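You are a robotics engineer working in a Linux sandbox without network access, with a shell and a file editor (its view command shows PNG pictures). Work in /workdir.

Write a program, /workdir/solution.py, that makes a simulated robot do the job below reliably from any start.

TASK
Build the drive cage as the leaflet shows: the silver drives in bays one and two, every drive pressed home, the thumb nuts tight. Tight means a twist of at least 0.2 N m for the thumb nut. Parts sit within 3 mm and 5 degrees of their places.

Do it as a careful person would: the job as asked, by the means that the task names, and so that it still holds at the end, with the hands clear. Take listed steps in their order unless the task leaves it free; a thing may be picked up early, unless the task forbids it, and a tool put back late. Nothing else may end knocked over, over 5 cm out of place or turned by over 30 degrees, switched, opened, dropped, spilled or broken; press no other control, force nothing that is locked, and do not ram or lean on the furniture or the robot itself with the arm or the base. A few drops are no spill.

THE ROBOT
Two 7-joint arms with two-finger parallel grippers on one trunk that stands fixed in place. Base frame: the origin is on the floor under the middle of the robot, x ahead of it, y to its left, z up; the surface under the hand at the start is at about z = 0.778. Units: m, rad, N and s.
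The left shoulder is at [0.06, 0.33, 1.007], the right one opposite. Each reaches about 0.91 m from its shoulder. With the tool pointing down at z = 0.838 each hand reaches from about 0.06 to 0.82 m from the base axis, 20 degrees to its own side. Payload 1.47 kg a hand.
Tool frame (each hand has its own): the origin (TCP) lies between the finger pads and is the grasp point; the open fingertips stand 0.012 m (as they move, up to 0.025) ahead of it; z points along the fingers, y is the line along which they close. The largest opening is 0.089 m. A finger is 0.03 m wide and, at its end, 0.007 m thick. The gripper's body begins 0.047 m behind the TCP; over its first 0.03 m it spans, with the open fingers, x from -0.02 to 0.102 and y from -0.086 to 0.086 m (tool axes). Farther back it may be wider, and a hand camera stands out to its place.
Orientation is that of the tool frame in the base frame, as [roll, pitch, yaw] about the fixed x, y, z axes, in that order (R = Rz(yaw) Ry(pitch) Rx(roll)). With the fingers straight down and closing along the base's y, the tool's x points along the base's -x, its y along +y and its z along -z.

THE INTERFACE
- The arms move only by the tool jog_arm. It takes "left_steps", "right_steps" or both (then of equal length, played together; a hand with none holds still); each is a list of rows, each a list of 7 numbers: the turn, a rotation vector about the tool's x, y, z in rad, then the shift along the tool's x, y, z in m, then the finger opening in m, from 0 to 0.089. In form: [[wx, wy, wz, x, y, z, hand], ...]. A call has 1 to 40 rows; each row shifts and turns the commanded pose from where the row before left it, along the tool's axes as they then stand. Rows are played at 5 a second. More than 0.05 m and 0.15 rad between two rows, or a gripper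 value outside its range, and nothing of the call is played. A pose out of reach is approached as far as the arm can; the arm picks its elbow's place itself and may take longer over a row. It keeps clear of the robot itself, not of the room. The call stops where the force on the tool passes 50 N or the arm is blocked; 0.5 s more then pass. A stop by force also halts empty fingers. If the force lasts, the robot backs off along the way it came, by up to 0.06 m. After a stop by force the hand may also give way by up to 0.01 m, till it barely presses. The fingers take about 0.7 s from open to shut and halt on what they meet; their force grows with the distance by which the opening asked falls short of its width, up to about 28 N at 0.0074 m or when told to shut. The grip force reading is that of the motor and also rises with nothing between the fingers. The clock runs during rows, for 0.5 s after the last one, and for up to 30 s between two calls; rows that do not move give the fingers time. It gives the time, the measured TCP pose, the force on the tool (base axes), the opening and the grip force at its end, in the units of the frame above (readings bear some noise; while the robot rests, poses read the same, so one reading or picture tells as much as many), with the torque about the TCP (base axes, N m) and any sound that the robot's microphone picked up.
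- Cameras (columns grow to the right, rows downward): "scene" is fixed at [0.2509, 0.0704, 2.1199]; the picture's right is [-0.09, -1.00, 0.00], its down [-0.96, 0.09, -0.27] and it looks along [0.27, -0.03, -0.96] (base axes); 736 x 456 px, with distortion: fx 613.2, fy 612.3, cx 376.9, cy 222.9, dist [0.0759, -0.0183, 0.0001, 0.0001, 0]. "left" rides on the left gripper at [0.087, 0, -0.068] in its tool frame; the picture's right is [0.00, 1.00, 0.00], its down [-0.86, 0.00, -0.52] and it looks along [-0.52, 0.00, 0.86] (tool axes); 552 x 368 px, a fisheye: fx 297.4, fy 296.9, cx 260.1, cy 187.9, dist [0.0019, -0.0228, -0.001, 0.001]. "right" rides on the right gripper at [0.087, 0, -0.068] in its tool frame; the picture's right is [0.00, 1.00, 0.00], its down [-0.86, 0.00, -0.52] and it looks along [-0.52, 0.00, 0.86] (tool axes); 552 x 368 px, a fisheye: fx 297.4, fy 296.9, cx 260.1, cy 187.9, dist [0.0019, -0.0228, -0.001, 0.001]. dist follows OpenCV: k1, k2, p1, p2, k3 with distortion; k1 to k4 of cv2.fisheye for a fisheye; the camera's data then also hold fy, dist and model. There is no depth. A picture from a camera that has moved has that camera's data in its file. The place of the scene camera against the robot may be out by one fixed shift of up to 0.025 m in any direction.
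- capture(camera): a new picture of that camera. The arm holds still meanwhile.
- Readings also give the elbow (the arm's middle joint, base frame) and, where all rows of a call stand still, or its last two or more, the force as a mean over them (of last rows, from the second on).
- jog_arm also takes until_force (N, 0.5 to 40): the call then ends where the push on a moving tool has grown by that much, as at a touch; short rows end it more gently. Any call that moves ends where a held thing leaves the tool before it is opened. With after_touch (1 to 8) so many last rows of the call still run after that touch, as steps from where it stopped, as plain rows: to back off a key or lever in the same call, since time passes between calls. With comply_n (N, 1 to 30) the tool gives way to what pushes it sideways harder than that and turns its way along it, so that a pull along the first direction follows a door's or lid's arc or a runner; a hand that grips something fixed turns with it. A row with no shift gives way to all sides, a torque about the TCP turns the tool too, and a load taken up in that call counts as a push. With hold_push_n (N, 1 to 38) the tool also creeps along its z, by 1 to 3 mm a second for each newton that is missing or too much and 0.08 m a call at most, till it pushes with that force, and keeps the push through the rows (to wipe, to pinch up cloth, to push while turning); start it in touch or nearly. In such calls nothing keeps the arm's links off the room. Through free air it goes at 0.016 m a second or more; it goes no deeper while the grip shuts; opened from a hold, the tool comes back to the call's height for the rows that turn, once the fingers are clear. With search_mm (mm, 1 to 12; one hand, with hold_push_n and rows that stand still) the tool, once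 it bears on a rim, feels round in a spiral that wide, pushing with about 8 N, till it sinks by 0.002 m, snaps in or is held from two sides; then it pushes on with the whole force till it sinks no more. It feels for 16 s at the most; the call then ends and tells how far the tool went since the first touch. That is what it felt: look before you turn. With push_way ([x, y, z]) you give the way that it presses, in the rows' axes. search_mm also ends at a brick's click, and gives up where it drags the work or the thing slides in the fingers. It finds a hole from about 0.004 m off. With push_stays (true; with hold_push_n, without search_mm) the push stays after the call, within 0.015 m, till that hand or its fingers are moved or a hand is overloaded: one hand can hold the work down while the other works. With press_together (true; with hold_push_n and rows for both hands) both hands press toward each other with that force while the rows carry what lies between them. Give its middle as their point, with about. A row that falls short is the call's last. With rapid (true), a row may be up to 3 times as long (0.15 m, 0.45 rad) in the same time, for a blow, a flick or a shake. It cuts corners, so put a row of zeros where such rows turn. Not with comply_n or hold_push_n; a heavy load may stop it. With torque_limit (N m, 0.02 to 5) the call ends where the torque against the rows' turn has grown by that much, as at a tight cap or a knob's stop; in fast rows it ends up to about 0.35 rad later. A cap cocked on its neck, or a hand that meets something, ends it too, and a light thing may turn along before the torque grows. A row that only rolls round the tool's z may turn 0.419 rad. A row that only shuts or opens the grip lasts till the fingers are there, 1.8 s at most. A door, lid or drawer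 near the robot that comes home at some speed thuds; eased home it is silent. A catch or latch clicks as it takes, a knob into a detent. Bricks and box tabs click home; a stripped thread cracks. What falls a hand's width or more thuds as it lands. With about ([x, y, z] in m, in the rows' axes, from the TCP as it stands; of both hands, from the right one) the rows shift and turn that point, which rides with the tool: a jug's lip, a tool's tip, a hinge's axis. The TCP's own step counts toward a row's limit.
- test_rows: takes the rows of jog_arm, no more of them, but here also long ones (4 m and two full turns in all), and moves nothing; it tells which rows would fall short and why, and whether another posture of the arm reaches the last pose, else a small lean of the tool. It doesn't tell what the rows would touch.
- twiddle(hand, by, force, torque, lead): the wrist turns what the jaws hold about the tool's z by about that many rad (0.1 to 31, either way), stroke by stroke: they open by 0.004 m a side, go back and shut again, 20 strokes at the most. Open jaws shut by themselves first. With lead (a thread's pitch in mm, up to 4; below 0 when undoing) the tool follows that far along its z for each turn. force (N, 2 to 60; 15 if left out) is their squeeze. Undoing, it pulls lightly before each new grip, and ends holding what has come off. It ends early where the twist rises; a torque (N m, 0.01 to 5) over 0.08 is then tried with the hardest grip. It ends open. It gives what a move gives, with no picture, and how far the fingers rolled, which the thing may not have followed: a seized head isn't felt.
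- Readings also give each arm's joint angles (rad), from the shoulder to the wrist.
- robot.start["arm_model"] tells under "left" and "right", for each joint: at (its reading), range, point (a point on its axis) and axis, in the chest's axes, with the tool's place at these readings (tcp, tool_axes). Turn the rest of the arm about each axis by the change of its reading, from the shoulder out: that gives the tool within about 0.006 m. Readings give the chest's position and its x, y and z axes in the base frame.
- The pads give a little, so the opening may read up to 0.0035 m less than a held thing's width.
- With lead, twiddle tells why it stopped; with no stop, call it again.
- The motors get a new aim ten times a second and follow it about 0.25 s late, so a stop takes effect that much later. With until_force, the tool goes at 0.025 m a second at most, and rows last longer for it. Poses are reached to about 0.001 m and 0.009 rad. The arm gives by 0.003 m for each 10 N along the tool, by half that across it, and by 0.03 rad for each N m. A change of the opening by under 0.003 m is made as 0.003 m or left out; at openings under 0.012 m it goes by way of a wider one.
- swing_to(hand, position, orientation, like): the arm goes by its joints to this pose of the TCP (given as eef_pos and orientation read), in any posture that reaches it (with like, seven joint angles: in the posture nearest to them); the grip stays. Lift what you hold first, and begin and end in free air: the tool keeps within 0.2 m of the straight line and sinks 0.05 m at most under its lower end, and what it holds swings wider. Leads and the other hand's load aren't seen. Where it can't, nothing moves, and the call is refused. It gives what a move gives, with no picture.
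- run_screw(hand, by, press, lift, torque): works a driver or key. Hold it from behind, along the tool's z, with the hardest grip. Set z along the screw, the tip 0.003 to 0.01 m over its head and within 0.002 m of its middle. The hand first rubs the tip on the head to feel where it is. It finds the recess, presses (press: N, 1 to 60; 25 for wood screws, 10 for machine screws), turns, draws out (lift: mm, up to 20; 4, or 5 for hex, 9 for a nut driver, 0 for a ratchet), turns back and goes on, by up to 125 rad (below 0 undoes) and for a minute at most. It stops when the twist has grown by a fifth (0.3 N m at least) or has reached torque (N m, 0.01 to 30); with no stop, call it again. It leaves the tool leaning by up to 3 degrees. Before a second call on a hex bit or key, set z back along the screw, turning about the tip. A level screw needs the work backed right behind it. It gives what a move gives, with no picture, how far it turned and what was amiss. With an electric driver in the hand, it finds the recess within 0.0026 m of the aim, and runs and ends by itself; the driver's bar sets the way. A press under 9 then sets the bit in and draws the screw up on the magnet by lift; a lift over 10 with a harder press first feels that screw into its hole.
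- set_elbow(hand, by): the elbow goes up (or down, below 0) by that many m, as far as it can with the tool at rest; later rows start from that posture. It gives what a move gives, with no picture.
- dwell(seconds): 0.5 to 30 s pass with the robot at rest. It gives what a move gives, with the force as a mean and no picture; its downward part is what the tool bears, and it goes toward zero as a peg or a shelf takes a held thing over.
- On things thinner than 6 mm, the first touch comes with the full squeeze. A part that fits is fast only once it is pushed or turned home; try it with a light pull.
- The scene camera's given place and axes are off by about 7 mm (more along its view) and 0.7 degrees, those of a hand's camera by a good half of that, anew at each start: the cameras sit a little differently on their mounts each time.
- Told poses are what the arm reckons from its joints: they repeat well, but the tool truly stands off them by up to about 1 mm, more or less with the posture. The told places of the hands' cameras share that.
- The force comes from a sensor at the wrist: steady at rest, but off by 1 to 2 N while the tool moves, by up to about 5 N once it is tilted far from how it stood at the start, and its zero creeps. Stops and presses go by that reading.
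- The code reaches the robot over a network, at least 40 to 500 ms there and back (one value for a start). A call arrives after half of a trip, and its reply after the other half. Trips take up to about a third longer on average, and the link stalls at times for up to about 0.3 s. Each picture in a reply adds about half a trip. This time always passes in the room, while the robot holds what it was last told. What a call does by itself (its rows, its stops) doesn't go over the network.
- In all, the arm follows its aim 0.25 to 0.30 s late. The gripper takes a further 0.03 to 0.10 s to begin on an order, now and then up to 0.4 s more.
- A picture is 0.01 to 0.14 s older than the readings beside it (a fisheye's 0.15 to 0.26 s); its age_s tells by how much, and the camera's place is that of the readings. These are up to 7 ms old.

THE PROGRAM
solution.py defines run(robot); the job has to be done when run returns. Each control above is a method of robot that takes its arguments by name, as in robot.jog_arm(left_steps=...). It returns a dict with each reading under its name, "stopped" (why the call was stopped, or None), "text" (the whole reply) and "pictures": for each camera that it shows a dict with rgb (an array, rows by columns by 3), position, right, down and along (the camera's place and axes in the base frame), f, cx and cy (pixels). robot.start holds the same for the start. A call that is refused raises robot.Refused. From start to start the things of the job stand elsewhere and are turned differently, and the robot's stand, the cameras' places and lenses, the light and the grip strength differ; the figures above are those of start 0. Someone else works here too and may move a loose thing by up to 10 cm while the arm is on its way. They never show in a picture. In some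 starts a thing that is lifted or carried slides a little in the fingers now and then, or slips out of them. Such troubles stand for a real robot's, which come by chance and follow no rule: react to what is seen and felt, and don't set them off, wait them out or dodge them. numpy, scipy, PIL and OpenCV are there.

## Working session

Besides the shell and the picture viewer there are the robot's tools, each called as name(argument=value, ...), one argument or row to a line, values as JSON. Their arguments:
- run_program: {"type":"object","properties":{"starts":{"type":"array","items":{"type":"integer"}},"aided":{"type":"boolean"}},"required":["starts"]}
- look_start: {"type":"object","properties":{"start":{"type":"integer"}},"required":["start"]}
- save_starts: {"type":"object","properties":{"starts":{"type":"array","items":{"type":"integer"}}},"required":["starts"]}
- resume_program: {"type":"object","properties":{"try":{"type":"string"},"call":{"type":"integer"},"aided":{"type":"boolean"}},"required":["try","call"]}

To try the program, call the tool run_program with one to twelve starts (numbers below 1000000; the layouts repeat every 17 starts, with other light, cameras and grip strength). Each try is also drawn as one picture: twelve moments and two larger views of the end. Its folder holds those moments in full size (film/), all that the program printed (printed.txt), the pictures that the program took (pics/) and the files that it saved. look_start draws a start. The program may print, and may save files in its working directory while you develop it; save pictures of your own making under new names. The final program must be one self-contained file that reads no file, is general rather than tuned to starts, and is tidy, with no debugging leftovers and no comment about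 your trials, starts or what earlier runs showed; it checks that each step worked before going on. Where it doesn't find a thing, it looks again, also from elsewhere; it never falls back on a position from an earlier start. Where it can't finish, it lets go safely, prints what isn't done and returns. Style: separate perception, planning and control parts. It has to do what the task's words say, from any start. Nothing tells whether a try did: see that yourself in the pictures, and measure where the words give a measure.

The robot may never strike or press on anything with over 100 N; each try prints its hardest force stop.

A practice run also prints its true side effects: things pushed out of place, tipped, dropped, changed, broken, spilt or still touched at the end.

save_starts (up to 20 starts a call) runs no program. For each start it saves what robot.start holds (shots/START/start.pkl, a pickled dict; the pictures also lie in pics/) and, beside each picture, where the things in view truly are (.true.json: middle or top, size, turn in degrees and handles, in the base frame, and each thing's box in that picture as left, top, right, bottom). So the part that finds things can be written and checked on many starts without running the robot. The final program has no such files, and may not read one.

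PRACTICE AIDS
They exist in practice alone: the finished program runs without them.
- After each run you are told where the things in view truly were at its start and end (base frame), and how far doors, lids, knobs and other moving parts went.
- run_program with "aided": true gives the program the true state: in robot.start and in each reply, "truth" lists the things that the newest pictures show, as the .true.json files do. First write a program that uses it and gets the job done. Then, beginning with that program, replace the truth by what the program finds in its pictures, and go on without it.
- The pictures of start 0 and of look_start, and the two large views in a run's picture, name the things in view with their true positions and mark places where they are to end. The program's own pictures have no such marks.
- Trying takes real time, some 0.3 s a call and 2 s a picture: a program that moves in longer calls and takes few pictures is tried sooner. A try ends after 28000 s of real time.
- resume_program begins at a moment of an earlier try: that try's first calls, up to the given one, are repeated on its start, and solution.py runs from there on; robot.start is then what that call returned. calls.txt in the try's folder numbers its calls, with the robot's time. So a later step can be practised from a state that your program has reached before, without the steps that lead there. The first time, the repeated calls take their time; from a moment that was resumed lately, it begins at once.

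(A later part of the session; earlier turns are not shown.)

View /tmp/a.png

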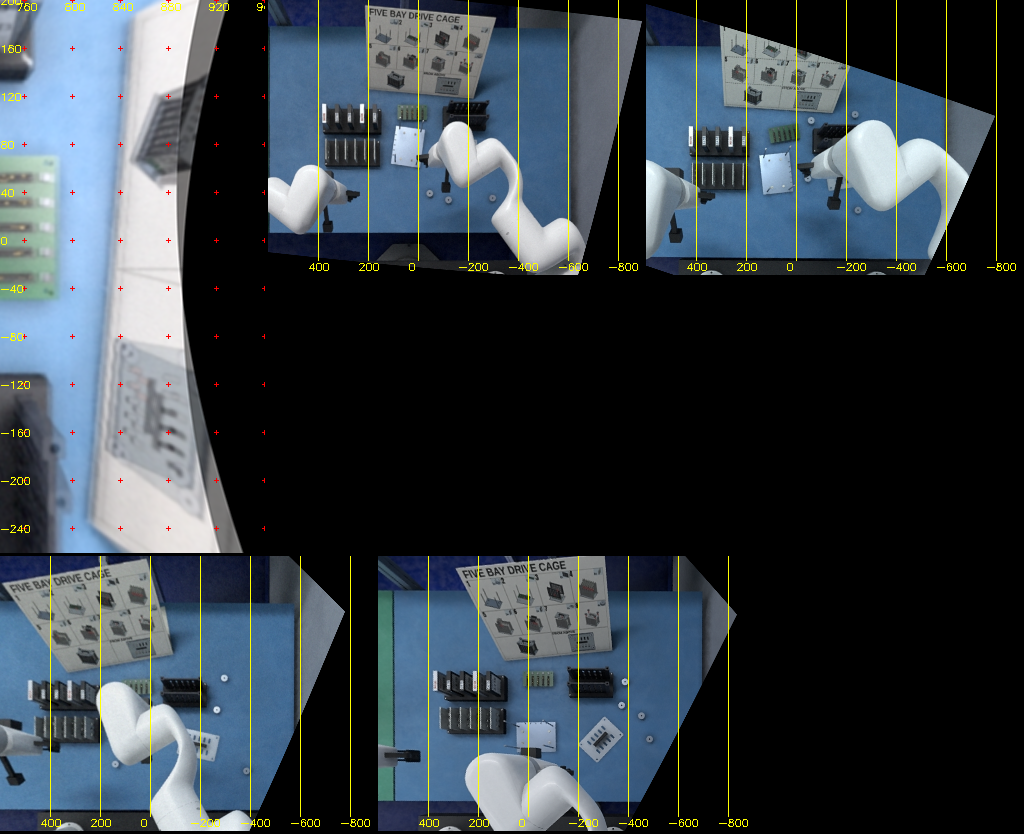

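```bash
cd /workdir; ls; ls src dev runs; wc -l src/*.py dev/*.py; cat src/00_geometry.py
```

```text
dev
pics
runs
shots
solution.py
src
start0
dev:
ba.py
build.py
cam.py
exlib.py
fit2.pkl
last_experiment.py
mont.py
mount2.pkl
off.py
ortho.py
rec.py
sl.py

runs:
002_start2
003_start2
004_start2
005_start2
006_start2
007_start0
007_start1
007_start3
007_start4
007_start5
007_start6
007_start7
007_start8
007_start9
008_start2
009_start2
010_start2
011_start2
012_start2
013_start2
014_start2
015_start2
016_start2
017_start2
018_start11
018_start13
018_start19
018_start2
018_start36
018_start4
018_start6
018_start7
018_start8
018_start9
019_start2
020_start2
021_start0
021_start10
021_start12
021_start14
021_start15
021_start16
021_start2
021_start4
021_start5
021_start8
022_start0
023_start0

src:
00_geometry.py
10_models.py
20_perception.py
40_planning.py
60_control.py
  144 src/00_geometry.py
  205 src/10_models.py
  307 src/20_perception.py
   89 src/40_planning.py
   78 src/60_control.py
   40 dev/ba.py
    6 dev/build.py
   31 dev/cam.py
  123 dev/exlib.py
  138 dev/last_experiment.py
   19 dev/mont.py
   88 dev/off.py
   25 dev/ortho.py
   15 dev/rec.py
   12 dev/sl.py
 1320 total
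"""Builds the five-bay drive cage with two arms and their hand cameras.

Lengths are in mm, with z measured from the table top; poses are 4 x 4 matrices.
The parts of this file: geometry, models, perception, planning, control, the job.
"""
import itertools

import cv2
import numpy as np
from scipy.spatial.transform import Rotation

TABLE_HEIGHT = 778.0
X, Y, Z = np.eye(3)


class Trouble(Exception):
    """A step could not be done, or did not work."""


# ----------------------------------------------------------------------------
# Geometry
# ----------------------------------------------------------------------------

def make_pose(rotation=np.eye(3), position=(0, 0, 0)):
    pose = np.eye(4)
    pose[:3, :3], pose[:3, 3] = rotation, position
    return pose


def shift(x=0.0, y=0.0, z=0.0):
    return make_pose(position=(x, y, z))


def rotation_of(vector):
    return cv2.Rodrigues(np.array(vector, float))[0]


def turn(axis, degrees):
    return make_pose(rotation_of(axis * np.radians(degrees)))


def nudge(change):
    """The pose given by three shifts and a rotation vector."""
    return make_pose(rotation_of(change[3:]), change[:3])


def inverse(pose):
    return make_pose(pose[:3, :3].T, -pose[:3, 3] @ pose[:3, :3])


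def apply(pose, points):
    return np.asarray(points) @ pose[:3, :3].T + pose[:3, 3]


def unit(vectors):
    return vectors / np.maximum(np.linalg.norm(vectors, axis=-1, keepdims=True), 1e-9)


def difference(start, end):
    """The shift and rotation vector that lead from one pose to another, in the first one's axes."""
    step = inverse(start) @ end
    return np.r_[step[:3, 3], Rotation.from_matrix(step[:3, :3]).as_rotvec()]


def apart(first, second):
    """How far two poses differ, in mm and degrees."""
    change = difference(first, second)
    return np.linalg.norm(change[:3]), np.degrees(np.linalg.norm(change[3:]))


def yaw_of(pose):
    return np.degrees(np.arctan2(pose[1, 0], pose[0, 0]))


def tilt_of(pose):
    return np.degrees(np.arccos(np.clip(pose[2, 2], -1, 1)))


def tool_pose(position, heading=0.0, pitch=0.0, roll=0.0):
    """Fingers down and the camera side toward the heading; pitch swings the fingers that way."""
    return shift(*position) @ turn(Z, heading) @ turn(Y, -pitch) @ turn(X, roll + 180)


class Boxes:
    """A set of boxes, each with a pose and three half sizes."""

    CORNERS = np.array(list(itertools.product((-1, 1), repeat=3)))

    def __init__(self, poses=(), halves=()):
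        self.poses = np.reshape(poses, (-1, 4, 4))
        self.halves = np.reshape(halves, (-1, 3))

    @staticmethod
    def spanning(*spans):
        """Boxes along the axes, each given as its x, y and z ranges."""
        spans = np.sort(np.array(spans, float), axis=2)
        return Boxes([shift(*middle) for middle in spans.mean(2)], np.diff(spans, axis=2) / 2)

    def __add__(self, other):
        return Boxes(np.r_[self.poses, other.poses], np.r_[self.halves, other.halves])

    def moved(self, poses):
        """The boxes at one pose, or at each of several."""
        poses = np.reshape(poses, (-1, 1, 4, 4))
        return Boxes(poses @ self.poses, np.tile(self.halves, (len(poses), 1)))

    def grown(self, margin):
        return Boxes(self.poses, np.maximum(self.halves + margin, 0.05))

    def corners(self):
        local = self.halves[:, None] * self.CORNERS
        return local @ self.poses[:, :3, :3].transpose(0, 2, 1) + self.poses[:, None, :3, 3]

    def local(self, points):
        return (np.reshape(points, (1, -1, 3)) - self.poses[:, None, :3, 3]) @ self.poses[:, :3, :3]

    def contain(self, points):
        return (np.abs(self.local(points)) < self.halves[:, None]).all(2).any(0)

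    def hide(self, eye, points):
        """Which of the points lie behind a box as seen from the eye."""
        start = self.local(eye)
        way = self.local(points) - start
        way[np.abs(way) < 1e-9] = 1e-9
        middle, reach = -start / way, self.halves[:, None] / np.abs(way)
        enter, leave = (middle - reach).max(2), (middle + reach).min(2)
        return ((enter < leave) & (enter > 0) & (enter < 1)).any(0)

    def gap(self, other, enough=40.0):
        """The clearance to other boxes by separating axes; below zero they overlap."""
        between = other.poses[None, :, :3, 3] - self.poses[:, None, :3, 3]
        radii = np.linalg.norm(self.halves, axis=1)[:, None] + np.linalg.norm(other.halves, axis=1)
        mine, theirs = np.nonzero(np.linalg.norm(between, axis=2) - radii < enough)
        if not len(mine):
            return enough
        first = self.poses[mine, :3, :3].transpose(0, 2, 1)
        second = other.poses[theirs, :3, :3].transpose(0, 2, 1)
        crossed = np.cross(first[:, :, None], second[:, None]).reshape(-1, 9, 3)
        axes = np.concatenate([first, second, unit(crossed + 1e-6 * first[:, :1])], axis=1)
        extents = np.concatenate([first * self.halves[mine, :, None],
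                                  second * other.halves[theirs, :, None]], axis=1)
        gaps = (np.abs(axes @ between[mine, theirs, :, None])[..., 0]
                - np.abs(axes @ extents.transpose(0, 2, 1)).sum(2))
        return min(enough, gaps.max(1).min())
```

```bash
cd /workdir; cat src/10_models.py
```

```text
# ----------------------------------------------------------------------------
# Models: what the parts, the racks and the gripper measure
# ----------------------------------------------------------------------------

class Shape:
    """Solid boxes, and samples along the edges that show in a picture.

    A sample holds a point, its tangent, the normals of the two faces that meet there,
    and a radius if it stands for the outline of a round post.
    """

    def __init__(self, spacing=6.0):
        self.spacing = spacing
        self.boxes = Boxes()
        self.samples = np.zeros((0, 13))

    def solid(self, *spans):
        self.boxes += Boxes.spanning(spans)

    def line(self, start, end, face, other_face=None, radius=0.0):
        start, end = np.array(start, float), np.array(end, float)
        count = max(1, round(np.linalg.norm(end - start) / self.spacing))
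        points = start + (np.arange(count)[:, None] + 0.5) / count * (end - start)
        rest = np.r_[unit(end - start), face, face if other_face is None else other_face, radius]
        self.samples = np.r_[self.samples, np.c_[points, np.tile(rest, (count, 1))]]

    def block(self, *spans, hidden=(), corner=0.0):
        """A solid box with its edges, but for those along the hidden axes."""
        self.solid(*spans)
        spans = np.sort(np.array(spans, float), axis=1)
        for along, i, j in itertools.product(range(3), (0, 1), (0, 1)):
            first, second = (along + 1) % 3, (along + 2) % 3
            ends = np.zeros((2, 3))
            ends[:, along] = spans[along] + [corner, -corner]
            ends[:, first], ends[:, second] = spans[first, i], spans[second, j]
            if along not in hidden and ends[1, along] - ends[0, along] > 2.5:
                self.line(*ends, np.eye(3)[first] * (2 * i - 1), np.eye(3)[second] * (2 * j - 1))

    def plate(self, x, y, thickness, corner=0.0):
        self.solid((-x, x), (-y, y), (0, thickness))
        self.mark((0, 0, thickness), x * X, y * Y, Z, corner)
        self.mark((0, 0, 0), x * X, y * Y, -Z, corner)

    def mark(self, centre, across, along, face, corner=0.0):
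        """A rectangle on a face, given by its two half sides."""
        for side, run in ((across, along), (along, across)):
            run = run - corner * unit(run)
            for middle in (centre + side, centre - side):
                self.line(middle - run, middle + run, face)

    def hole(self, centre, radius, axis, length):
        for face in (axis, -axis):
            self.ring(centre + face * length / 2, radius, face)

    def ring(self, centre, radius, face, rim=False):
        """A circle on a face: a hole, or with rim the end of a cylinder."""
        across = np.roll(face, 1)
        count = max(8, 4 * round(np.pi * radius / self.spacing))
        for angle in np.arange(count) * 2 * np.pi / count:
            out = across * np.cos(angle) + np.cross(face, across) * np.sin(angle)
            point, tangent = np.array(centre) + radius * out, np.cross(face, out)
            self.line(point - 0.1 * tangent, point + 0.1 * tangent, face, out if rim else face)

    def post(self, x, y, bottom, top, radius):
        self.solid((x - 0.7 * radius, x + 0.7 * radius), (y - 0.7 * radius, y + 0.7 * radius), (bottom, top))
        for side in (-radius, radius):
            self.line((x, y, bottom + 1), (x, y, top - 1), 0 * Z, radius=side)

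    def joined(self, other, pose):
        whole = Shape()
        whole.boxes = self.boxes + other.boxes.moved(pose)
        samples = other.samples.copy()
        samples[:, :12] = (samples[:, :12].reshape(-1, 3) @ pose[:3, :3].T).reshape(-1, 12)
        samples[:, :3] += pose[:3, 3]
        whole.samples = np.r_[self.samples, samples]
        return whole

    def outline(self, pose, eye):
        """The samples' points and tangents at a pose, and which of them face the eye."""
        eye = apply(inverse(pose), eye)
        points, tangents, face, other_face = (self.samples[:, i:i + 3] for i in (0, 3, 6, 9))
        radius = self.samples[:, 12:]
        sight = unit(eye - points)
        facing = np.maximum((face * sight).sum(1), (other_face * sight).sum(1)) > 0.12
        facing = (facing | (radius[:, 0] != 0)) & (np.abs((tangents * sight).sum(1)) < 0.96)
        points = points + radius * unit(np.cross(tangents, sight))
        return apply(pose, points), tangents @ pose[:3, :3].T, facing


BAYS = (-40, -20, 0, 20, 40)
GROOVES = (-50, -30, -10, 10, 30, 50)
RODS = tuple(itertools.product((-66, 66), (-42, 42)))
ROD_TOP = 130.0


def floor_shape():
    shape = Shape()
    shape.plate(76, 58, 4.8)
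    for x, y in RODS:
        shape.post(x, y, 5, 115, 2.15)
        shape.post(x, y, 115, ROD_TOP, 2.5)
    for x, y in itertools.product((-52, 52), (-22, 22)):
        shape.ring((x, y, 9.6), 4.5, Z, rim=True)
    return shape


def backplane_shape():
    shape = Shape()
    shape.plate(58, 29, 1.3)
    for x in BAYS:
        shape.mark((x, -8.5, 2.2), 4.1 * X, 19 * Y, Z)
        shape.mark((x, 20.5, 4.2), 3.5 * X, 4.5 * Y, Z)
        shape.solid((x - 1.5, x + 1.5), (-24, 8), (1.3, 10))
    for x in (-52, 52):
        shape.hole((x, 22, 0.65), 1.85, Z, 1.3)
    return shape


def wall_shape():
    shape = Shape()
    shape.block((-59.5, 59.5), (-1, 3.8), (0, 110), hidden=(2,))
    for x in (-66, 66):
        shape.block((x - 6.3, x + 6.3), (-6.4, 6.4), (0, 110))
        shape.hole((x, 0, 55), 2.8, Z, 110)
    for x, z, (y, face) in itertools.product(BAYS, (30, 58, 86), ((-1, -Y), (3.8, Y))):
        shape.mark((x, y, z), 3.6 * X, 10 * Z, face, corner=2.5)
    return shape


def divider_shape():
    shape = Shape(5.0)
    shape.block((-1.5, 1.5), (-38, 38), (0, 80))
    for y, z in itertools.product((-20, 0, 20), (17, 40)):
        shape.hole((0, y, z), 5.5, X, 3)
    return shape


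def drive_shape():
    shape = Shape(5.0)
    shape.block((-7.4, 7.4), (-35, 35), (0, 100))
    shape.mark((0, -14, 100), 5 * X, 15.2 * Y, Z)
    shape.mark((7.4, 0, 50), 28 * Y, 42 * Z, X)
    return shape


def cover_shape():
    shape = Shape()
    shape.plate(76, 52, 3, corner=5)
    shape.block((-34.3, 34.3), (-5.8, 5.8), (18, 27.3))
    for x in (-30.2, 30.2):
        shape.block((x - 4.1, x + 4.1), (-5.8, 5.8), (3, 18), hidden=(0, 1))
    for x, y in RODS:
        shape.hole((x, y, 1.5), 2.75, Z, 3)
    for x, y, (z, face) in itertools.product(BAYS, (-24, 24), ((0, -Z), (3, Z))):
        shape.mark((x, y, z), 3.75 * X, 9.5 * Y, face, corner=3)
    return shape


def nut_shape():
    shape = Shape()
    shape.post(0, 0, 3, 14, 12.6)
    shape.ring((0, 0, 14), 12.5, Z, rim=True)
    shape.ring((0, 0, 3), 12.5, -Z, rim=True)
    shape.hole((0, 0, 7), 2.7, Z, 14)
    return shape


def rack_shape(length, width, height):
    shape = Shape(8.0)
    shape.block((-length / 2, length / 2), (-width / 2, width / 2), (0, height))
    return shape


def fingertip(opening):
    """How far the fingertips stand ahead of the tool's origin."""
    return np.sqrt(54 ** 2 - (opening / 2 - 9) ** 2) - 29


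def finger_shape(opening):
    """The edges of the open finger pads that stand out against the table."""
    shape, tip = Shape(2.5), fingertip(opening)
    for side in (-1, 1):
        inner, outer = side * opening / 2, side * (opening / 2 + 6.8)
        shape.line((-12, inner, tip), (12, inner, tip), X)
        shape.line((-15, inner, tip - 3), (-15, inner, tip - 28), X)
        shape.line((14.5, inner + 2 * side, tip - 0.3), (14.5, outer - side, tip - 0.3), X)
        shape.line((15, outer, tip - 2), (15, outer, tip - 12), X)
    return shape


def hand_boxes(opening):
    """The gripper with its camera and wrist, in the tool frame."""
    tip, knuckle = fingertip(opening), np.interp(opening, (0, 20, 50, 89), (50, 61, 74, 86))
    spans = [((-24, 31), (-50, 50), (-80, -45)), ((-38, 38), (-50, 50), (-150, -70)),
             ((-58, -33), (-25, 25), (-122, -78)), ((74, 111), (-16, 16), (-104, -60)),
             ((37, 90), (-16, 16), (-135, -85)), ((-42, 42), (-42, 42), (-295, -150))]
    for side in (-1, 1):
        inner = side * opening / 2
        spans += [((-15, 15), (inner, inner + 7 * side), (tip - 7, tip)),
                  ((-15, 15), (inner, inner + 12 * side), (tip - 40, tip - 7)),
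                  ((-15, 15), (inner, inner + 24 * side), (tip - 60, tip - 36)),
                  ((-13, 13), (inner, side * knuckle), (-85, tip - 52))]
    return Boxes.spanning(*spans)
```

```bash
cd /workdir; cat src/20_perception.py
```

```text
# ----------------------------------------------------------------------------
# Perception: fitting the models' edges to pictures of the hand cameras
# ----------------------------------------------------------------------------

FIXED = np.zeros(6)
FLAT = np.array([10, 10, 0, 0, 0, 0.2])
FREE = np.array([10, 10, 10, 0.2, 0.2, 0.2])
ARM_ERROR = np.array([0.3, 0.3, 0.3, 0.001, 0.001, 0.001])
MOUNT_ERROR = np.array([4, 4, 4, 0.008, 0.008, 0.008])


class Thing:
    """A shape at a pose: in the base frame, or in the tool frame of the hand that holds it."""

    def __init__(self, name, shape, pose, holder=None):
        self.name, self.shape, self.pose, self.holder = name, shape, pose, holder

    def at(self, pose):
        return Thing(self.name, self.shape, pose, self.holder)

    def pose_in(self, view):
        return self.pose if self.holder is None else view.tools[self.holder] @ self.pose


def picture_pose(picture):
    axes = np.array([picture["right"], picture["down"], picture["along"]]).T
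    position = np.array(picture["position"]) * 1000 - TABLE_HEIGHT * Z
    return make_pose(Rotation.from_matrix(axes).as_matrix(), position)


class Camera:
    """A fisheye camera on a hand. Its pose is the mount in the tool frame, as calibrated."""

    def __init__(self, side, picture, tool):
        self.side = side
        self.focal = np.array([picture["f"], picture["fy"]])
        self.centre = np.array([picture["cx"], picture["cy"]])
        self.distortion = np.r_[1, picture["dist"]][::-1]
        self.size = np.array(picture["rgb"].shape[1::-1])
        self.told_mount = inverse(tool) @ picture_pose(picture)
        self.pose = self.told_mount.copy()
        pixels = np.stack(np.meshgrid(*(np.arange(n) for n in self.size)), -1)
        offsets = (pixels - self.centre) / self.focal
        angles = np.linspace(0, 1.3, 200)
        angle = np.interp(np.linalg.norm(offsets, axis=2), self.bent(angles), angles)[..., None]
        rays = np.concatenate([unit(offsets) * np.sin(angle), np.cos(angle)], axis=2)
        self.coarse_rays = rays[2::4, 2::4]
        self.pixel_axes = [unit(np.gradient(rays, axis=axis)).astype(np.float32) for axis in (1, 0)]

    def bent(self, angle):
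        return angle * np.polyval(self.distortion, angle * angle)

    def project(self, points):
        radius = np.hypot(points[..., 0], points[..., 1]) + 1e-9
        scale = self.bent(np.minimum(np.arctan2(radius, points[..., 2]), 1.3)) / radius
        return points[..., :2] * scale[..., None] * self.focal + self.centre

    def shows(self, pixels, border=4):
        inside = ((pixels >= border) & (pixels <= self.size - 1 - border)).all(-1)
        return inside & (np.linalg.norm((pixels - self.centre) / self.focal, axis=-1) < 1.0)


def sample(image, pixels):
    rows = np.asarray(pixels, np.float32).reshape(len(pixels), -1, 2)
    values = cv2.remap(image, rows, None, cv2.INTER_LINEAR, borderMode=cv2.BORDER_REPLICATE)
    return values.reshape(np.shape(pixels)[:-1] + image.shape[2:])


def pairs_of(first, second):
    """The six distinct products of a symmetric form in two vectors."""
    i, j = [0, 1, 2, 0, 0, 1], [0, 1, 2, 1, 2, 2]
    return first[..., i] * second[..., j]


class View:
    """A picture with where the hands were. Its pose is that of the hand that took it."""

    def __init__(self, camera, picture, tools, hands):
        self.camera, self.hands = camera, hands
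        self.pose = picture_pose(picture) @ inverse(camera.told_mount)
        self.other_tools = dict(tools)
        self.image = cv2.GaussianBlur((picture["rgb"].astype(np.float32) / 255) ** 0.75, (0, 0), 0.7)
        across, down = (cv2.Sobel(self.image, -1, dx, 1 - dx) / 8 for dx in (1, 0))
        self.tensor = np.stack([(across * across).sum(2), (across * down).sum(2), (down * down).sum(2)], 2)
        self.noise = 6 * np.median(self.tensor[..., 0] + self.tensor[..., 2]) + 2e-5

    @property
    def tools(self):
        return {**self.other_tools, self.camera.side: self.pose}

    @property
    def eye(self):
        return self.pose @ self.camera.pose

    def project(self, points):
        return self.camera.project(apply(inverse(self.eye), points))

    def screens(self, things):
        """The boxes that may hide something in this view."""
        return sum((thing.shape.boxes.moved(thing.pose_in(self)) for thing in things), self.hands).grown(1.0)

    def visible(self, thing, screens):
        pose, eye = thing.pose_in(self), self.eye[:3, 3]
        points, _, seen = thing.shape.outline(pose, eye)
        seen &= self.camera.shows(self.project(points))
        if not len(thing.shape.boxes.poses):
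            return seen
        screens = screens + thing.shape.boxes.moved(pose).grown(-0.3)
        seen[seen] = ~screens.hide(eye, points[seen] + 0.8 * unit(eye - points[seen]))
        return seen

    def clear_of_hands(self):
        rays = self.camera.coarse_rays
        hidden = self.hands.grown(2.0).hide(self.eye[:3, 3], apply(self.eye, 400 * rays))
        mask = (~hidden).reshape(rays.shape[:2]).astype(np.uint8)
        return cv2.resize(mask, tuple(self.camera.size.tolist()), interpolation=cv2.INTER_NEAREST) > 0

    def unexplained(self, known):
        """The pixels that lie on no edge of a known thing."""
        mask = np.ones(self.image.shape[:2], np.uint8)
        for _, thing, seen in sightings([self], known, ()):
            points, tangents, _ = thing.shape.outline(thing.pose_in(self), self.eye[:3, 3])
            ends = points[seen, None] + np.array([[-3], [3]]) * tangents[seen, None]
            cv2.polylines(mask, self.project(ends).round().astype(np.int32), False, 0, 3)
        return mask

    def edge_field(self, blur, known=()):
        """Per pixel, a quadratic form that tells how well a direction in space fits the edge there."""
        xx, xy, yy = np.moveaxis(self.tensor, 2, 0)
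        share = self.unexplained(known) / (cv2.dilate(xx + yy, np.ones((5, 5))) + self.noise)
        gain = np.hypot(1, blur / 0.8)
        cosine, sine = (gain * cv2.GaussianBlur(part * share, (0, 0), blur)[..., None] for part in (xx - yy, 2 * xy))
        limit = np.maximum(1, np.hypot(cosine, sine))
        right, down = (axes @ self.eye[:3, :3].T.astype(np.float32) for axes in self.camera.pixel_axes)
        form = (cosine * (pairs_of(down, down) - pairs_of(right, right))
                - sine * (pairs_of(right, down) + pairs_of(down, right)))
        return (form / limit * np.float32([1, 1, 1, 2, 2, 2])).astype(np.float32)

    def match(self, points, tangents, reach):
        """Looks for the edge nearest to each sample, within so many pixels.

        Gives its offset in pixels, its strength from 0 to 1, and how the sample's own
        offset grows with a shift in space.
        """
        sideways = unit(np.cross(points - self.eye[:3, 3], tangents))
        pixel, ahead, beside = self.project(points + 0.1 * np.array([0 * points, tangents, sideways]))
        along = unit(ahead - pixel)
        normal = along[:, ::-1] * [1, -1]
        steps = np.arange(-np.ceil(2 * reach) - 1, np.ceil(2 * reach) + 2) / 2
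        profile = pixel[:, None] + steps[:, None] * normal[:, None]
        tensor = sum(sample(self.tensor, profile + k * along[:, None]) for k in (-1.2, 0, 1.2)) / 3
        nx, ny = normal.T[..., None]
        energy = tensor[..., 0] * nx * nx + 2 * tensor[..., 1] * nx * ny + tensor[..., 2] * ny * ny
        clean = np.maximum(energy - 2 * (tensor[..., 0] + tensor[..., 2] - energy), 0)[:, 1:-1]
        size = np.sqrt(np.maximum(energy, 0))
        before, middle, after = size[:, :-2], size[:, 1:-1], size[:, 2:]
        strength = clean / (clean + self.noise) * ((middle >= before) & (middle > after))
        merit = strength * middle ** 0.3 * np.exp(-(steps[1:-1] / reach) ** 2)
        best = np.arange(len(points)), merit.argmax(1)
        fraction = (after - before)[best] / np.maximum(2 * (2 * middle - before - after)[best], 1e-9)
        offset = steps[1:-1][best[1]] + np.clip(fraction, -0.5, 0.5) / 2
        return offset, strength[best], sideways * ((beside - pixel) * normal).sum(1, keepdims=True) / 0.1


def sightings(views, things, others):
    """For each view and thing, the edge samples that nothing hides."""
    found = []
    for view, thing in itertools.product(views, things):
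        seen = view.visible(thing, view.screens(t for t in (*things, *others) if t is not thing))
        if seen.any():
            found.append((view, thing, seen))
    return found


def measure(view, thing, seen, reach):
    points, tangents, _ = thing.shape.outline(thing.pose_in(view), view.eye[:3, 3])
    return (points[seen], *view.match(points[seen], tangents[seen], reach))


def refine(views, freedoms, others=(), reaches=(5, 4, 3, 2, 2)):
    """Moves things, and views and cameras too if listed, till the edges agree with the pictures.

    freedoms gives for each how far it may be from its present pose, along and about its own axes.
    """
    things = [item for item in freedoms if isinstance(item, Thing)]
    columns = {item: 6 * index + np.arange(6) for index, item in enumerate(freedoms)}
    starts = {item: item.pose for item in freedoms}
    stiffness = 1 / np.maximum(np.concatenate(list(freedoms.values())), 1e-6) ** 2
    for index, reach in enumerate(reaches):
        if index % 3 == 0:
            seen_samples = sightings(views, things, others)
        matrix = np.diag(stiffness)
        vector = stiffness * np.concatenate([difference(item.pose, starts[item]) for item in freedoms])
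        for view, thing, seen in seen_samples:
            points, offset, strength, gradient = measure(view, thing, seen, reach)
            frames = [(thing, thing.pose_in(view), 1), (view.camera, view.eye, -1)]
            if thing.holder != view.camera.side:
                frames.append((view, view.pose, -1))
            frames = [frame for frame in frames if frame[0] in columns]
            slopes = []
            for _, pose, sign in frames:
                local = sign * gradient @ pose[:3, :3]
                slopes += [local, np.cross(apply(inverse(pose), points), local)]
            slopes = np.hstack(slopes)
            weights = strength / (1 + (offset / (0.3 * reach)) ** 2)
            used = np.concatenate([columns[frame[0]] for frame in frames])
            matrix[np.ix_(used, used)] += slopes.T * weights @ slopes
            vector[used] += slopes.T @ (weights * offset)
        change = np.linalg.solve(matrix, vector)
        for item in freedoms:
            item.pose = item.pose @ nudge(change[columns[item]])


def support(views, thing, others=()):
    """The share of a thing's visible edges that the pictures bear out, and how many samples that is of."""
    scores = [np.zeros(0)]
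    for view, _, seen in sightings(views, [thing], others):
        _, offset, strength, _ = measure(view, thing, seen, 2)
        scores.append(strength * np.exp(-(offset / 1.2) ** 2))
    scores = np.concatenate(scores)
    return scores.sum() / (len(scores) + 3), len(scores)


class EdgeGrid:
    """The edges that several views agree on, gathered in cells over a part of the table."""

    def __init__(self, views, low, high, step=3.0, known=()):
        self.views, self.step, self.layers = views, step, {}
        self.cells = np.stack(np.meshgrid(*(np.arange(a, b, step) for a, b in zip(low, high)), indexing="ij"), -1)
        self.fields = []
        for view in views:
            pixels_per_mm = view.camera.focal[0] / np.clip(1.15 * view.eye[2, 3], 150, 400)
            self.fields.append((view.edge_field(0.55 * step * pixels_per_mm, known), view.clear_of_hands()))

    def layer(self, index):
        if index not in self.layers:
            points = np.insert(self.cells.reshape(-1, 2), 2, index * self.step, axis=1)
            total, count = np.zeros((len(points), 6), np.float32), np.zeros((len(points), 1), np.float32)
            for view, (field, clear) in zip(self.views, self.fields):
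                pixels = view.project(points)
                shown = np.flatnonzero(view.camera.shows(pixels))
                columns, rows = pixels[shown].round().astype(int).T
                free = clear[rows, columns]
                total[shown[free]] += field[rows[free], columns[free]]
                count[shown[free]] += 1
            self.layers[index] = np.ascontiguousarray((total / (count + 0.5)).T)
        return self.layers[index]

    def scores(self, shape, pose):
        """How well the shape fits in each cell, with the pose's rotation and height."""
        seen = 0
        for way in itertools.product((-150, 150), (-150, 150), (300,)):
            points, tangents, facing = shape.outline(pose, pose[:3, 3] + way)
            seen = seen + facing / 4
        used = np.flatnonzero(seen * (points[:, 2] > -1.5))
        used = used[np.linspace(0, len(used) - 1, min(len(used), 130)).astype(int)]
        cells = (points[used] / self.step).round().astype(int)
        forms = (pairs_of(tangents[used], tangents[used]) * seen[used, None]).astype(np.float32)
        size, border = self.cells.shape[:2], np.abs(cells[:, :2]).max()
        total = np.zeros(np.add(size, 2 * border), np.float32)
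        for (i, j, k), form in zip(cells, forms):
            total[border - i:border - i + size[0], border - j:border - j + size[1]] += (form @ self.layer(k)).reshape(size)
        return total[border:border + size[0], border:border + size[1]] / seen[used].sum()

    def candidates(self, shape, poses, count, peaks=1):
        """The best fitting places for the poses, no two of them alike."""
        ranked = []
        for pose in poses:
            scores = self.scores(shape, pose)
            for _ in range(peaks):
                i, j = np.unravel_index(scores.argmax(), scores.shape)
                ranked.append((scores[i, j], shift(*self.cells[i, j]) @ pose))
                scores[max(i - 3, 0):i + 4, max(j - 3, 0):j + 4] = -1
        chosen = []
        for _, pose in sorted(ranked, key=lambda entry: -entry[0]):
            if len(chosen) < count and not any((np.array(apart(pose, other)) < (8, 13)).all() for other in chosen):
                chosen.append(pose)
        return chosen


def best_fit(views, thing, poses, others, freedom=FLAT):
    """Refines the thing from each of the poses, and gives the best supported result with its support."""
    results = []
    for pose in poses:
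        trial = thing.at(pose)
        refine(views, {trial: freedom}, others, (6, 4, 3, 2))
        results.append((trial.pose, support(views, trial, others)[0]))
    return max(results, key=lambda result: result[1], default=(thing.pose, 0.0))


def calibrate_on_fingers(views, opening):
    """Finds roughly where a camera sits on its hand, from the open fingers in its pictures."""
    camera = views[0].camera
    fingers = Thing("fingers", finger_shape(opening), np.eye(4), camera.side)
    points, tangents, _ = fingers.shape.outline(np.eye(4), camera.pose[:3, 3])
    shifts = np.array(list(itertools.product(np.arange(-18, 18.1, 1.5), repeat=3)))
    pixels = camera.project(apply(inverse(camera.pose), points - shifts[:, None]))
    columns, rows = np.moveaxis(np.clip(pixels.round(), 0, camera.size - 1).astype(int), 2, 0)
    scores = 0
    for view in views:
        turned = tangents @ view.pose[:3, :3].T
        scores = scores + (view.edge_field(2.0)[rows, columns] * pairs_of(turned, turned)).sum((1, 2))
    camera.pose = shift(*shifts[np.argmax(scores)]) @ camera.pose
    refine(views, {fingers: FIXED, camera: MOUNT_ERROR * [1, 1, 1, 0.1, 0.1, 0.1]})
    return fingers
```

```bash
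cd /workdir; cat src/40_planning.py src/60_control.py; cat /tmp/exp.py; cat dev/rec.py; cat dev/build.py
```

```text
# ----------------------------------------------------------------------------
# Planning: reach, clearance and routes
# ----------------------------------------------------------------------------

class Kinematics:
    """An arm's joints, from the model that the robot gives, solved with the elbow upright."""

    MOVING = [0, 1, 3, 4, 5, 6]

    def __init__(self, start, side):
        model = start["arm_model"][side]
        chest = np.array(start["chest position"]) * 1000 - TABLE_HEIGHT * Z
        self.zero, self.limits = np.array(model["at"]), np.array(model["range"])
        self.points, self.axes = np.array(model["point"]) * 1000 + chest, unit(np.array(model["axis"]))
        rotation = Rotation.from_matrix(np.array(model["tool_axes"]).T).as_matrix()
        self.tool = make_pose(rotation, np.array(model["tcp"]) * 1000 + chest)

    def forward(self, joints):
        """The tool's pose, and a point and the direction of each joint's axis."""
        rotation, offset, points, axes = np.eye(3), np.zeros(3), [], []
        for point, axis, angle in zip(self.points, self.axes, joints - self.zero):
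            points.append(rotation @ point + offset)
            axes.append(rotation @ axis)
            rotation = rotation @ rotation_of(axis * angle)
            offset = points[-1] - rotation @ point
        return make_pose(rotation, offset) @ self.tool, np.array(points), np.array(axes)

    def guess(self, pose):
        wrist = pose[:3, 3] - 247 * pose[:3, 2] - self.points[0]
        bend = np.interp(np.linalg.norm(wrist), (300, 550, 720), (2.7, 1.9, 0.8))
        lean = 1.6 - np.arcsin(unit(wrist)[2]) - 0.54 * bend
        joints = np.array([-np.arctan2(wrist[1], wrist[0]), lean, 0, bend, 0, 1.2, 0])
        for index, goal, moved in ((4, -pose[:3, 2], lambda tool: -tool[:3, 2]),
                                   (5, -pose[:3, 2], lambda tool: -tool[:3, 2]),
                                   (6, pose[:3, 0], lambda tool: tool[:3, 0])):
            tool, _, axes = self.forward(joints)
            now, wanted = np.cross(axes[index], moved(tool)), np.cross(axes[index], goal)
            joints[index] += np.arctan2(np.cross(now, wanted) @ axes[index], now @ wanted)
        return joints

    def solve(self, pose, near=None):
        """The joints for a pose, or None where it lies out of easy reach."""
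        joints = self.guess(pose) if near is None else near * [1, 1, 0, 1, 1, 1, 1]
        for _ in range(30):
            tool, points, axes = self.forward(joints)
            error = np.r_[pose[:3, 3] - tool[:3, 3], 300 * cv2.Rodrigues(pose[:3, :3] @ tool[:3, :3].T)[0][:, 0]]
            if np.linalg.norm(error) < 0.5:
                if near is None:
                    joints[[4, 6]] = (joints[[4, 6]] + np.pi) % (2 * np.pi) - np.pi
                return joints if self.ease(joints) > 0 else None
            slopes = np.c_[np.cross(axes, tool[:3, 3] - points), 300 * axes][self.MOVING]
            step = np.linalg.solve(slopes @ slopes.T + 30 * np.eye(6), slopes @ error)
            joints[self.MOVING] += step * min(1, 0.5 / np.abs(step).max())
        return None

    def ease(self, joints):
        """How far the joints are from their limits, a straight elbow and a straight wrist, in rad."""
        return min((joints - self.limits[:, 0]).min() - 0.1, (self.limits[:, 1] - joints).min() - 0.1,
                   1.9 - abs(joints[0]), joints[3] - 0.65, 2.95 - joints[3], joints[5] - 0.2, 2.6 - joints[5])

    def links(self, joints):
        """Boxes round the upper arm, the forearm and the wrist."""
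        points = self.forward(joints)[1]
        poses, halves = [], []
        for start, end, radius in ((points[1], points[3], 60), (points[3], points[5], 50), (points[5], points[6], 42)):
            along = unit(end - start)
            across = unit(np.cross(along, Z + 1e-3 * X))
            poses.append(make_pose(np.c_[along, across, np.cross(along, across)], (start + end) / 2))
            halves.append((np.linalg.norm(end - start) / 2 + 0.8 * radius, radius, radius))
        return Boxes(poses, halves)


def glide(start, end, stride=40.0, swing=7.0):
    """Evenly spaced poses along the straight way from one pose to another, the first left out."""
    change, (length, angle) = difference(start, end), apart(start, end)
    count = int(max(1, np.ceil(length / stride), np.ceil(angle / swing)))
    return [start @ nudge(change * step / count) for step in range(1, count + 1)]


def at_height(pose, height):
    return shift(z=height - pose[2, 3]) @ pose


def aim(camera, target, distance, heading, pitch=0.0, roll=0.0):
    """The tool pose from which the camera has the target in the middle of its picture."""
    pose = tool_pose((0, 0, 0), heading, pitch, roll)
    return shift(*(target - apply(pose @ camera.pose, distance * Z))) @ pose


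# ----------------------------------------------------------------------------
# Control: the robot's calls
# ----------------------------------------------------------------------------

class Dropped(Trouble):
    """The held part left the fingers."""


class Arm:
    """One arm with its gripper and camera. target is the pose last commanded, pose the one measured."""

    def __init__(self, rig, side):
        self.rig, self.side, self.held = rig, side, None
        start = rig.robot.start
        self.read(start)
        self.target, self.opening = self.pose, min(self.width, 89.0)
        self.kinematics = Kinematics(start, side)
        self.camera = Camera(side, start["pictures"][side], self.pose)

    def read(self, reply):
        value = lambda name: np.array(reply[f"{self.side}_{name}"], float)
        rotation = Rotation.from_euler("xyz", value("orientation")).as_matrix()
        self.pose = make_pose(rotation, value("eef_pos") * 1000 - TABLE_HEIGHT * Z)
        self.width, self.joints = float(value("width")) * 1000, value("joint angles")
        self.force = value("wrist_force")

    def play(self, poses, opening=None, rest=0, **options):
        """Leads the tool through the poses and then rests for some rows. Tells why it stopped, if it did."""
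        if opening is not None:
            self.opening = float(np.clip(opening, 0, 89))
        poses = [self.target, *poses]
        poses += poses[-1:] * rest
        changes = [difference(a, b) for a, b in zip(poses, poses[1:])]
        rows = [[*change[3:].tolist(), *(change[:3] / 1000).tolist(), self.opening / 1000] for change in changes]
        stopped = None
        for first in range(0, len(rows), 40):
            stopped = self.rig.call("jog_arm", **{f"{self.side}_steps": rows[first:first + 40]}, **options)["stopped"]
            if stopped:
                break
        self.target = poses[-1]
        if stopped or apart(self.target, self.pose)[0] > 3:
            self.target = self.pose
        if self.held is not None and (self.width < 1 or "left the tool" in (stopped or "")):
            raise Dropped(f"the {self.held.name} slipped out of the {self.side} hand")
        return stopped

    def swing(self, pose, joints):
        self.rig.call("swing_to", hand=self.side, like=joints.tolist(),
                      position=((pose[:3, 3] + TABLE_HEIGHT * Z) / 1000).tolist(),
                      orientation=Rotation.from_matrix(pose[:3, :3]).as_euler("xyz").tolist())
        self.target = pose if apart(pose, self.pose)[0] < 3 else self.pose

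    def look(self):
        picture = self.rig.call("capture", camera=self.side)["pictures"][self.side]
        arms = self.rig.arms.values()
        hands = sum((hand_boxes(arm.width).moved(arm.pose) for arm in arms), Boxes())
        return View(self.camera, picture, {arm.side: arm.pose for arm in arms}, hands)


class Rig:
    """The robot with both arms, which take their readings from every reply."""

    def __init__(self, robot):
        self.robot, self.text = robot, ""
        self.arms = {side: Arm(self, side) for side in ("left", "right")}

    def call(self, name, **arguments):
        try:
            reply = getattr(self.robot, name)(**arguments)
        except self.robot.Refused as refusal:
            raise Trouble(f"{name} was refused: {refusal}") from refusal
        for arm in self.arms.values():
            if f"{arm.side}_eef_pos" in reply:
                arm.read(reply)
        self.text = reply["text"]
        return reply
def goto(arm,goal,opening=None):
    k=arm.kinematics; q0=k.solve(arm.target,arm.joints); q1=k.solve(goal)
    if q1 is None: log('unreachable',fmt(goal)); return False
    if q0 is None: q0=arm.joints
    L=apart(arm.target,goal)[0]; n=int(max(1,np.ceil(L/40),np.ceil(np.abs(q1-q0).max()/0.07)))
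    ps=[make_pose(k.forward(q0+(q1-q0)*i/n)[0][:3,:3],arm.target[:3,3]+(goal[:3,3]-arm.target[:3,3])*i/n) for i in range(1,n)]+[goal]
    out=[]; p=arm.target
    for g in ps: out+=glide(p,g,45,8); p=g
    arm.play(out,opening,rest=3); log(arm.side,fmt(goal),'err',difference(goal,arm.pose)*[1,1,1,1e3,1e3,1e3],'q',arm.joints,'plan',q1); return True
def run(robot):
    rig=Rig(robot); park={}
    for s,a in rig.arms.items():
        a.play(glide(a.target,at_height(a.target,350)))
    for s,a in rig.arms.items():
        g=1 if s=='left' else -1; park[s]=tool_pose((380,330*g,300)); a.swing(park[s],a.kinematics.solve(park[s]))
    for s,a in rig.arms.items():
        g=1 if s=='left' else -1
        for (x,y,d,h,p,w) in [(400,330,340,0,12,60),(660,300,340,0,22,60),(660,40,340,0,25,60),(520,0,320,70,10,60),(400,30,340,0,15,60),(520,120,320,-70,10,60)]:
            if goto(a,aim(a.camera,np.array([x,y*g,0.]),d,h*g,p),w):
                v=a.look(); log('   mount',difference(a.pose,v.pose)*[1,1,1,1e3,1e3,1e3])
        goto(a,park[s])
import pickle as _pickle, time as _time
np.set_printoptions(precision=2,suppress=True,linewidth=200)
LOG=open('log.txt','w'); REC={'shots':[]}; NCALL=[0]; NOW=[0]
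def log(*a): print(f'[{NCALL[0]} {NOW[0]:.0f}s]',*a,file=LOG,flush=True)
def fmt(p): return f'({p[0,3]:.1f},{p[1,3]:.1f},{p[2,3]:.1f}) yaw {yaw_of(p):.1f} tilt {tilt_of(p):.1f}'
_call=Rig.call
def call(self,name,**a):
    NCALL[0]+=1
    r=_call(self,name,**a); NOW[0]=r.get('t',NOW[0]); self.reply=r
    if name=='capture':
        REC['shots'].append(dict(n=NCALL[0],side=a['camera'],tools={k:m.pose for k,m in self.arms.items()},targets={k:m.target for k,m in self.arms.items()},widths={k:m.width for k,m in self.arms.items()},joints={k:m.joints for k,m in self.arms.items()},mounts={k:m.camera.pose for k,m in self.arms.items()},truth=r.get('truth'),picture={k:v for k,v in r['pictures'][a['camera']].items() if k!='rgb'}))
        REC['start']={k:v for k,v in self.robot.start.items() if k not in('pictures','truth')}
        _pickle.dump(REC,open('rec.pkl','wb'))
    return r
Rig.call=call
import glob,sys
def source(): return ''.join(open(f).read() for f in sorted(glob.glob('/workdir/src/*.py')))
if __name__=='__main__':
    s=source()
    for extra in sys.argv[1:]: s+='\n\n'+open(extra).read()
    open('/workdir/solution.py','w').write(s); compile(s,'solution.py','exec'); print(len(s.splitlines()),'lines')
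```

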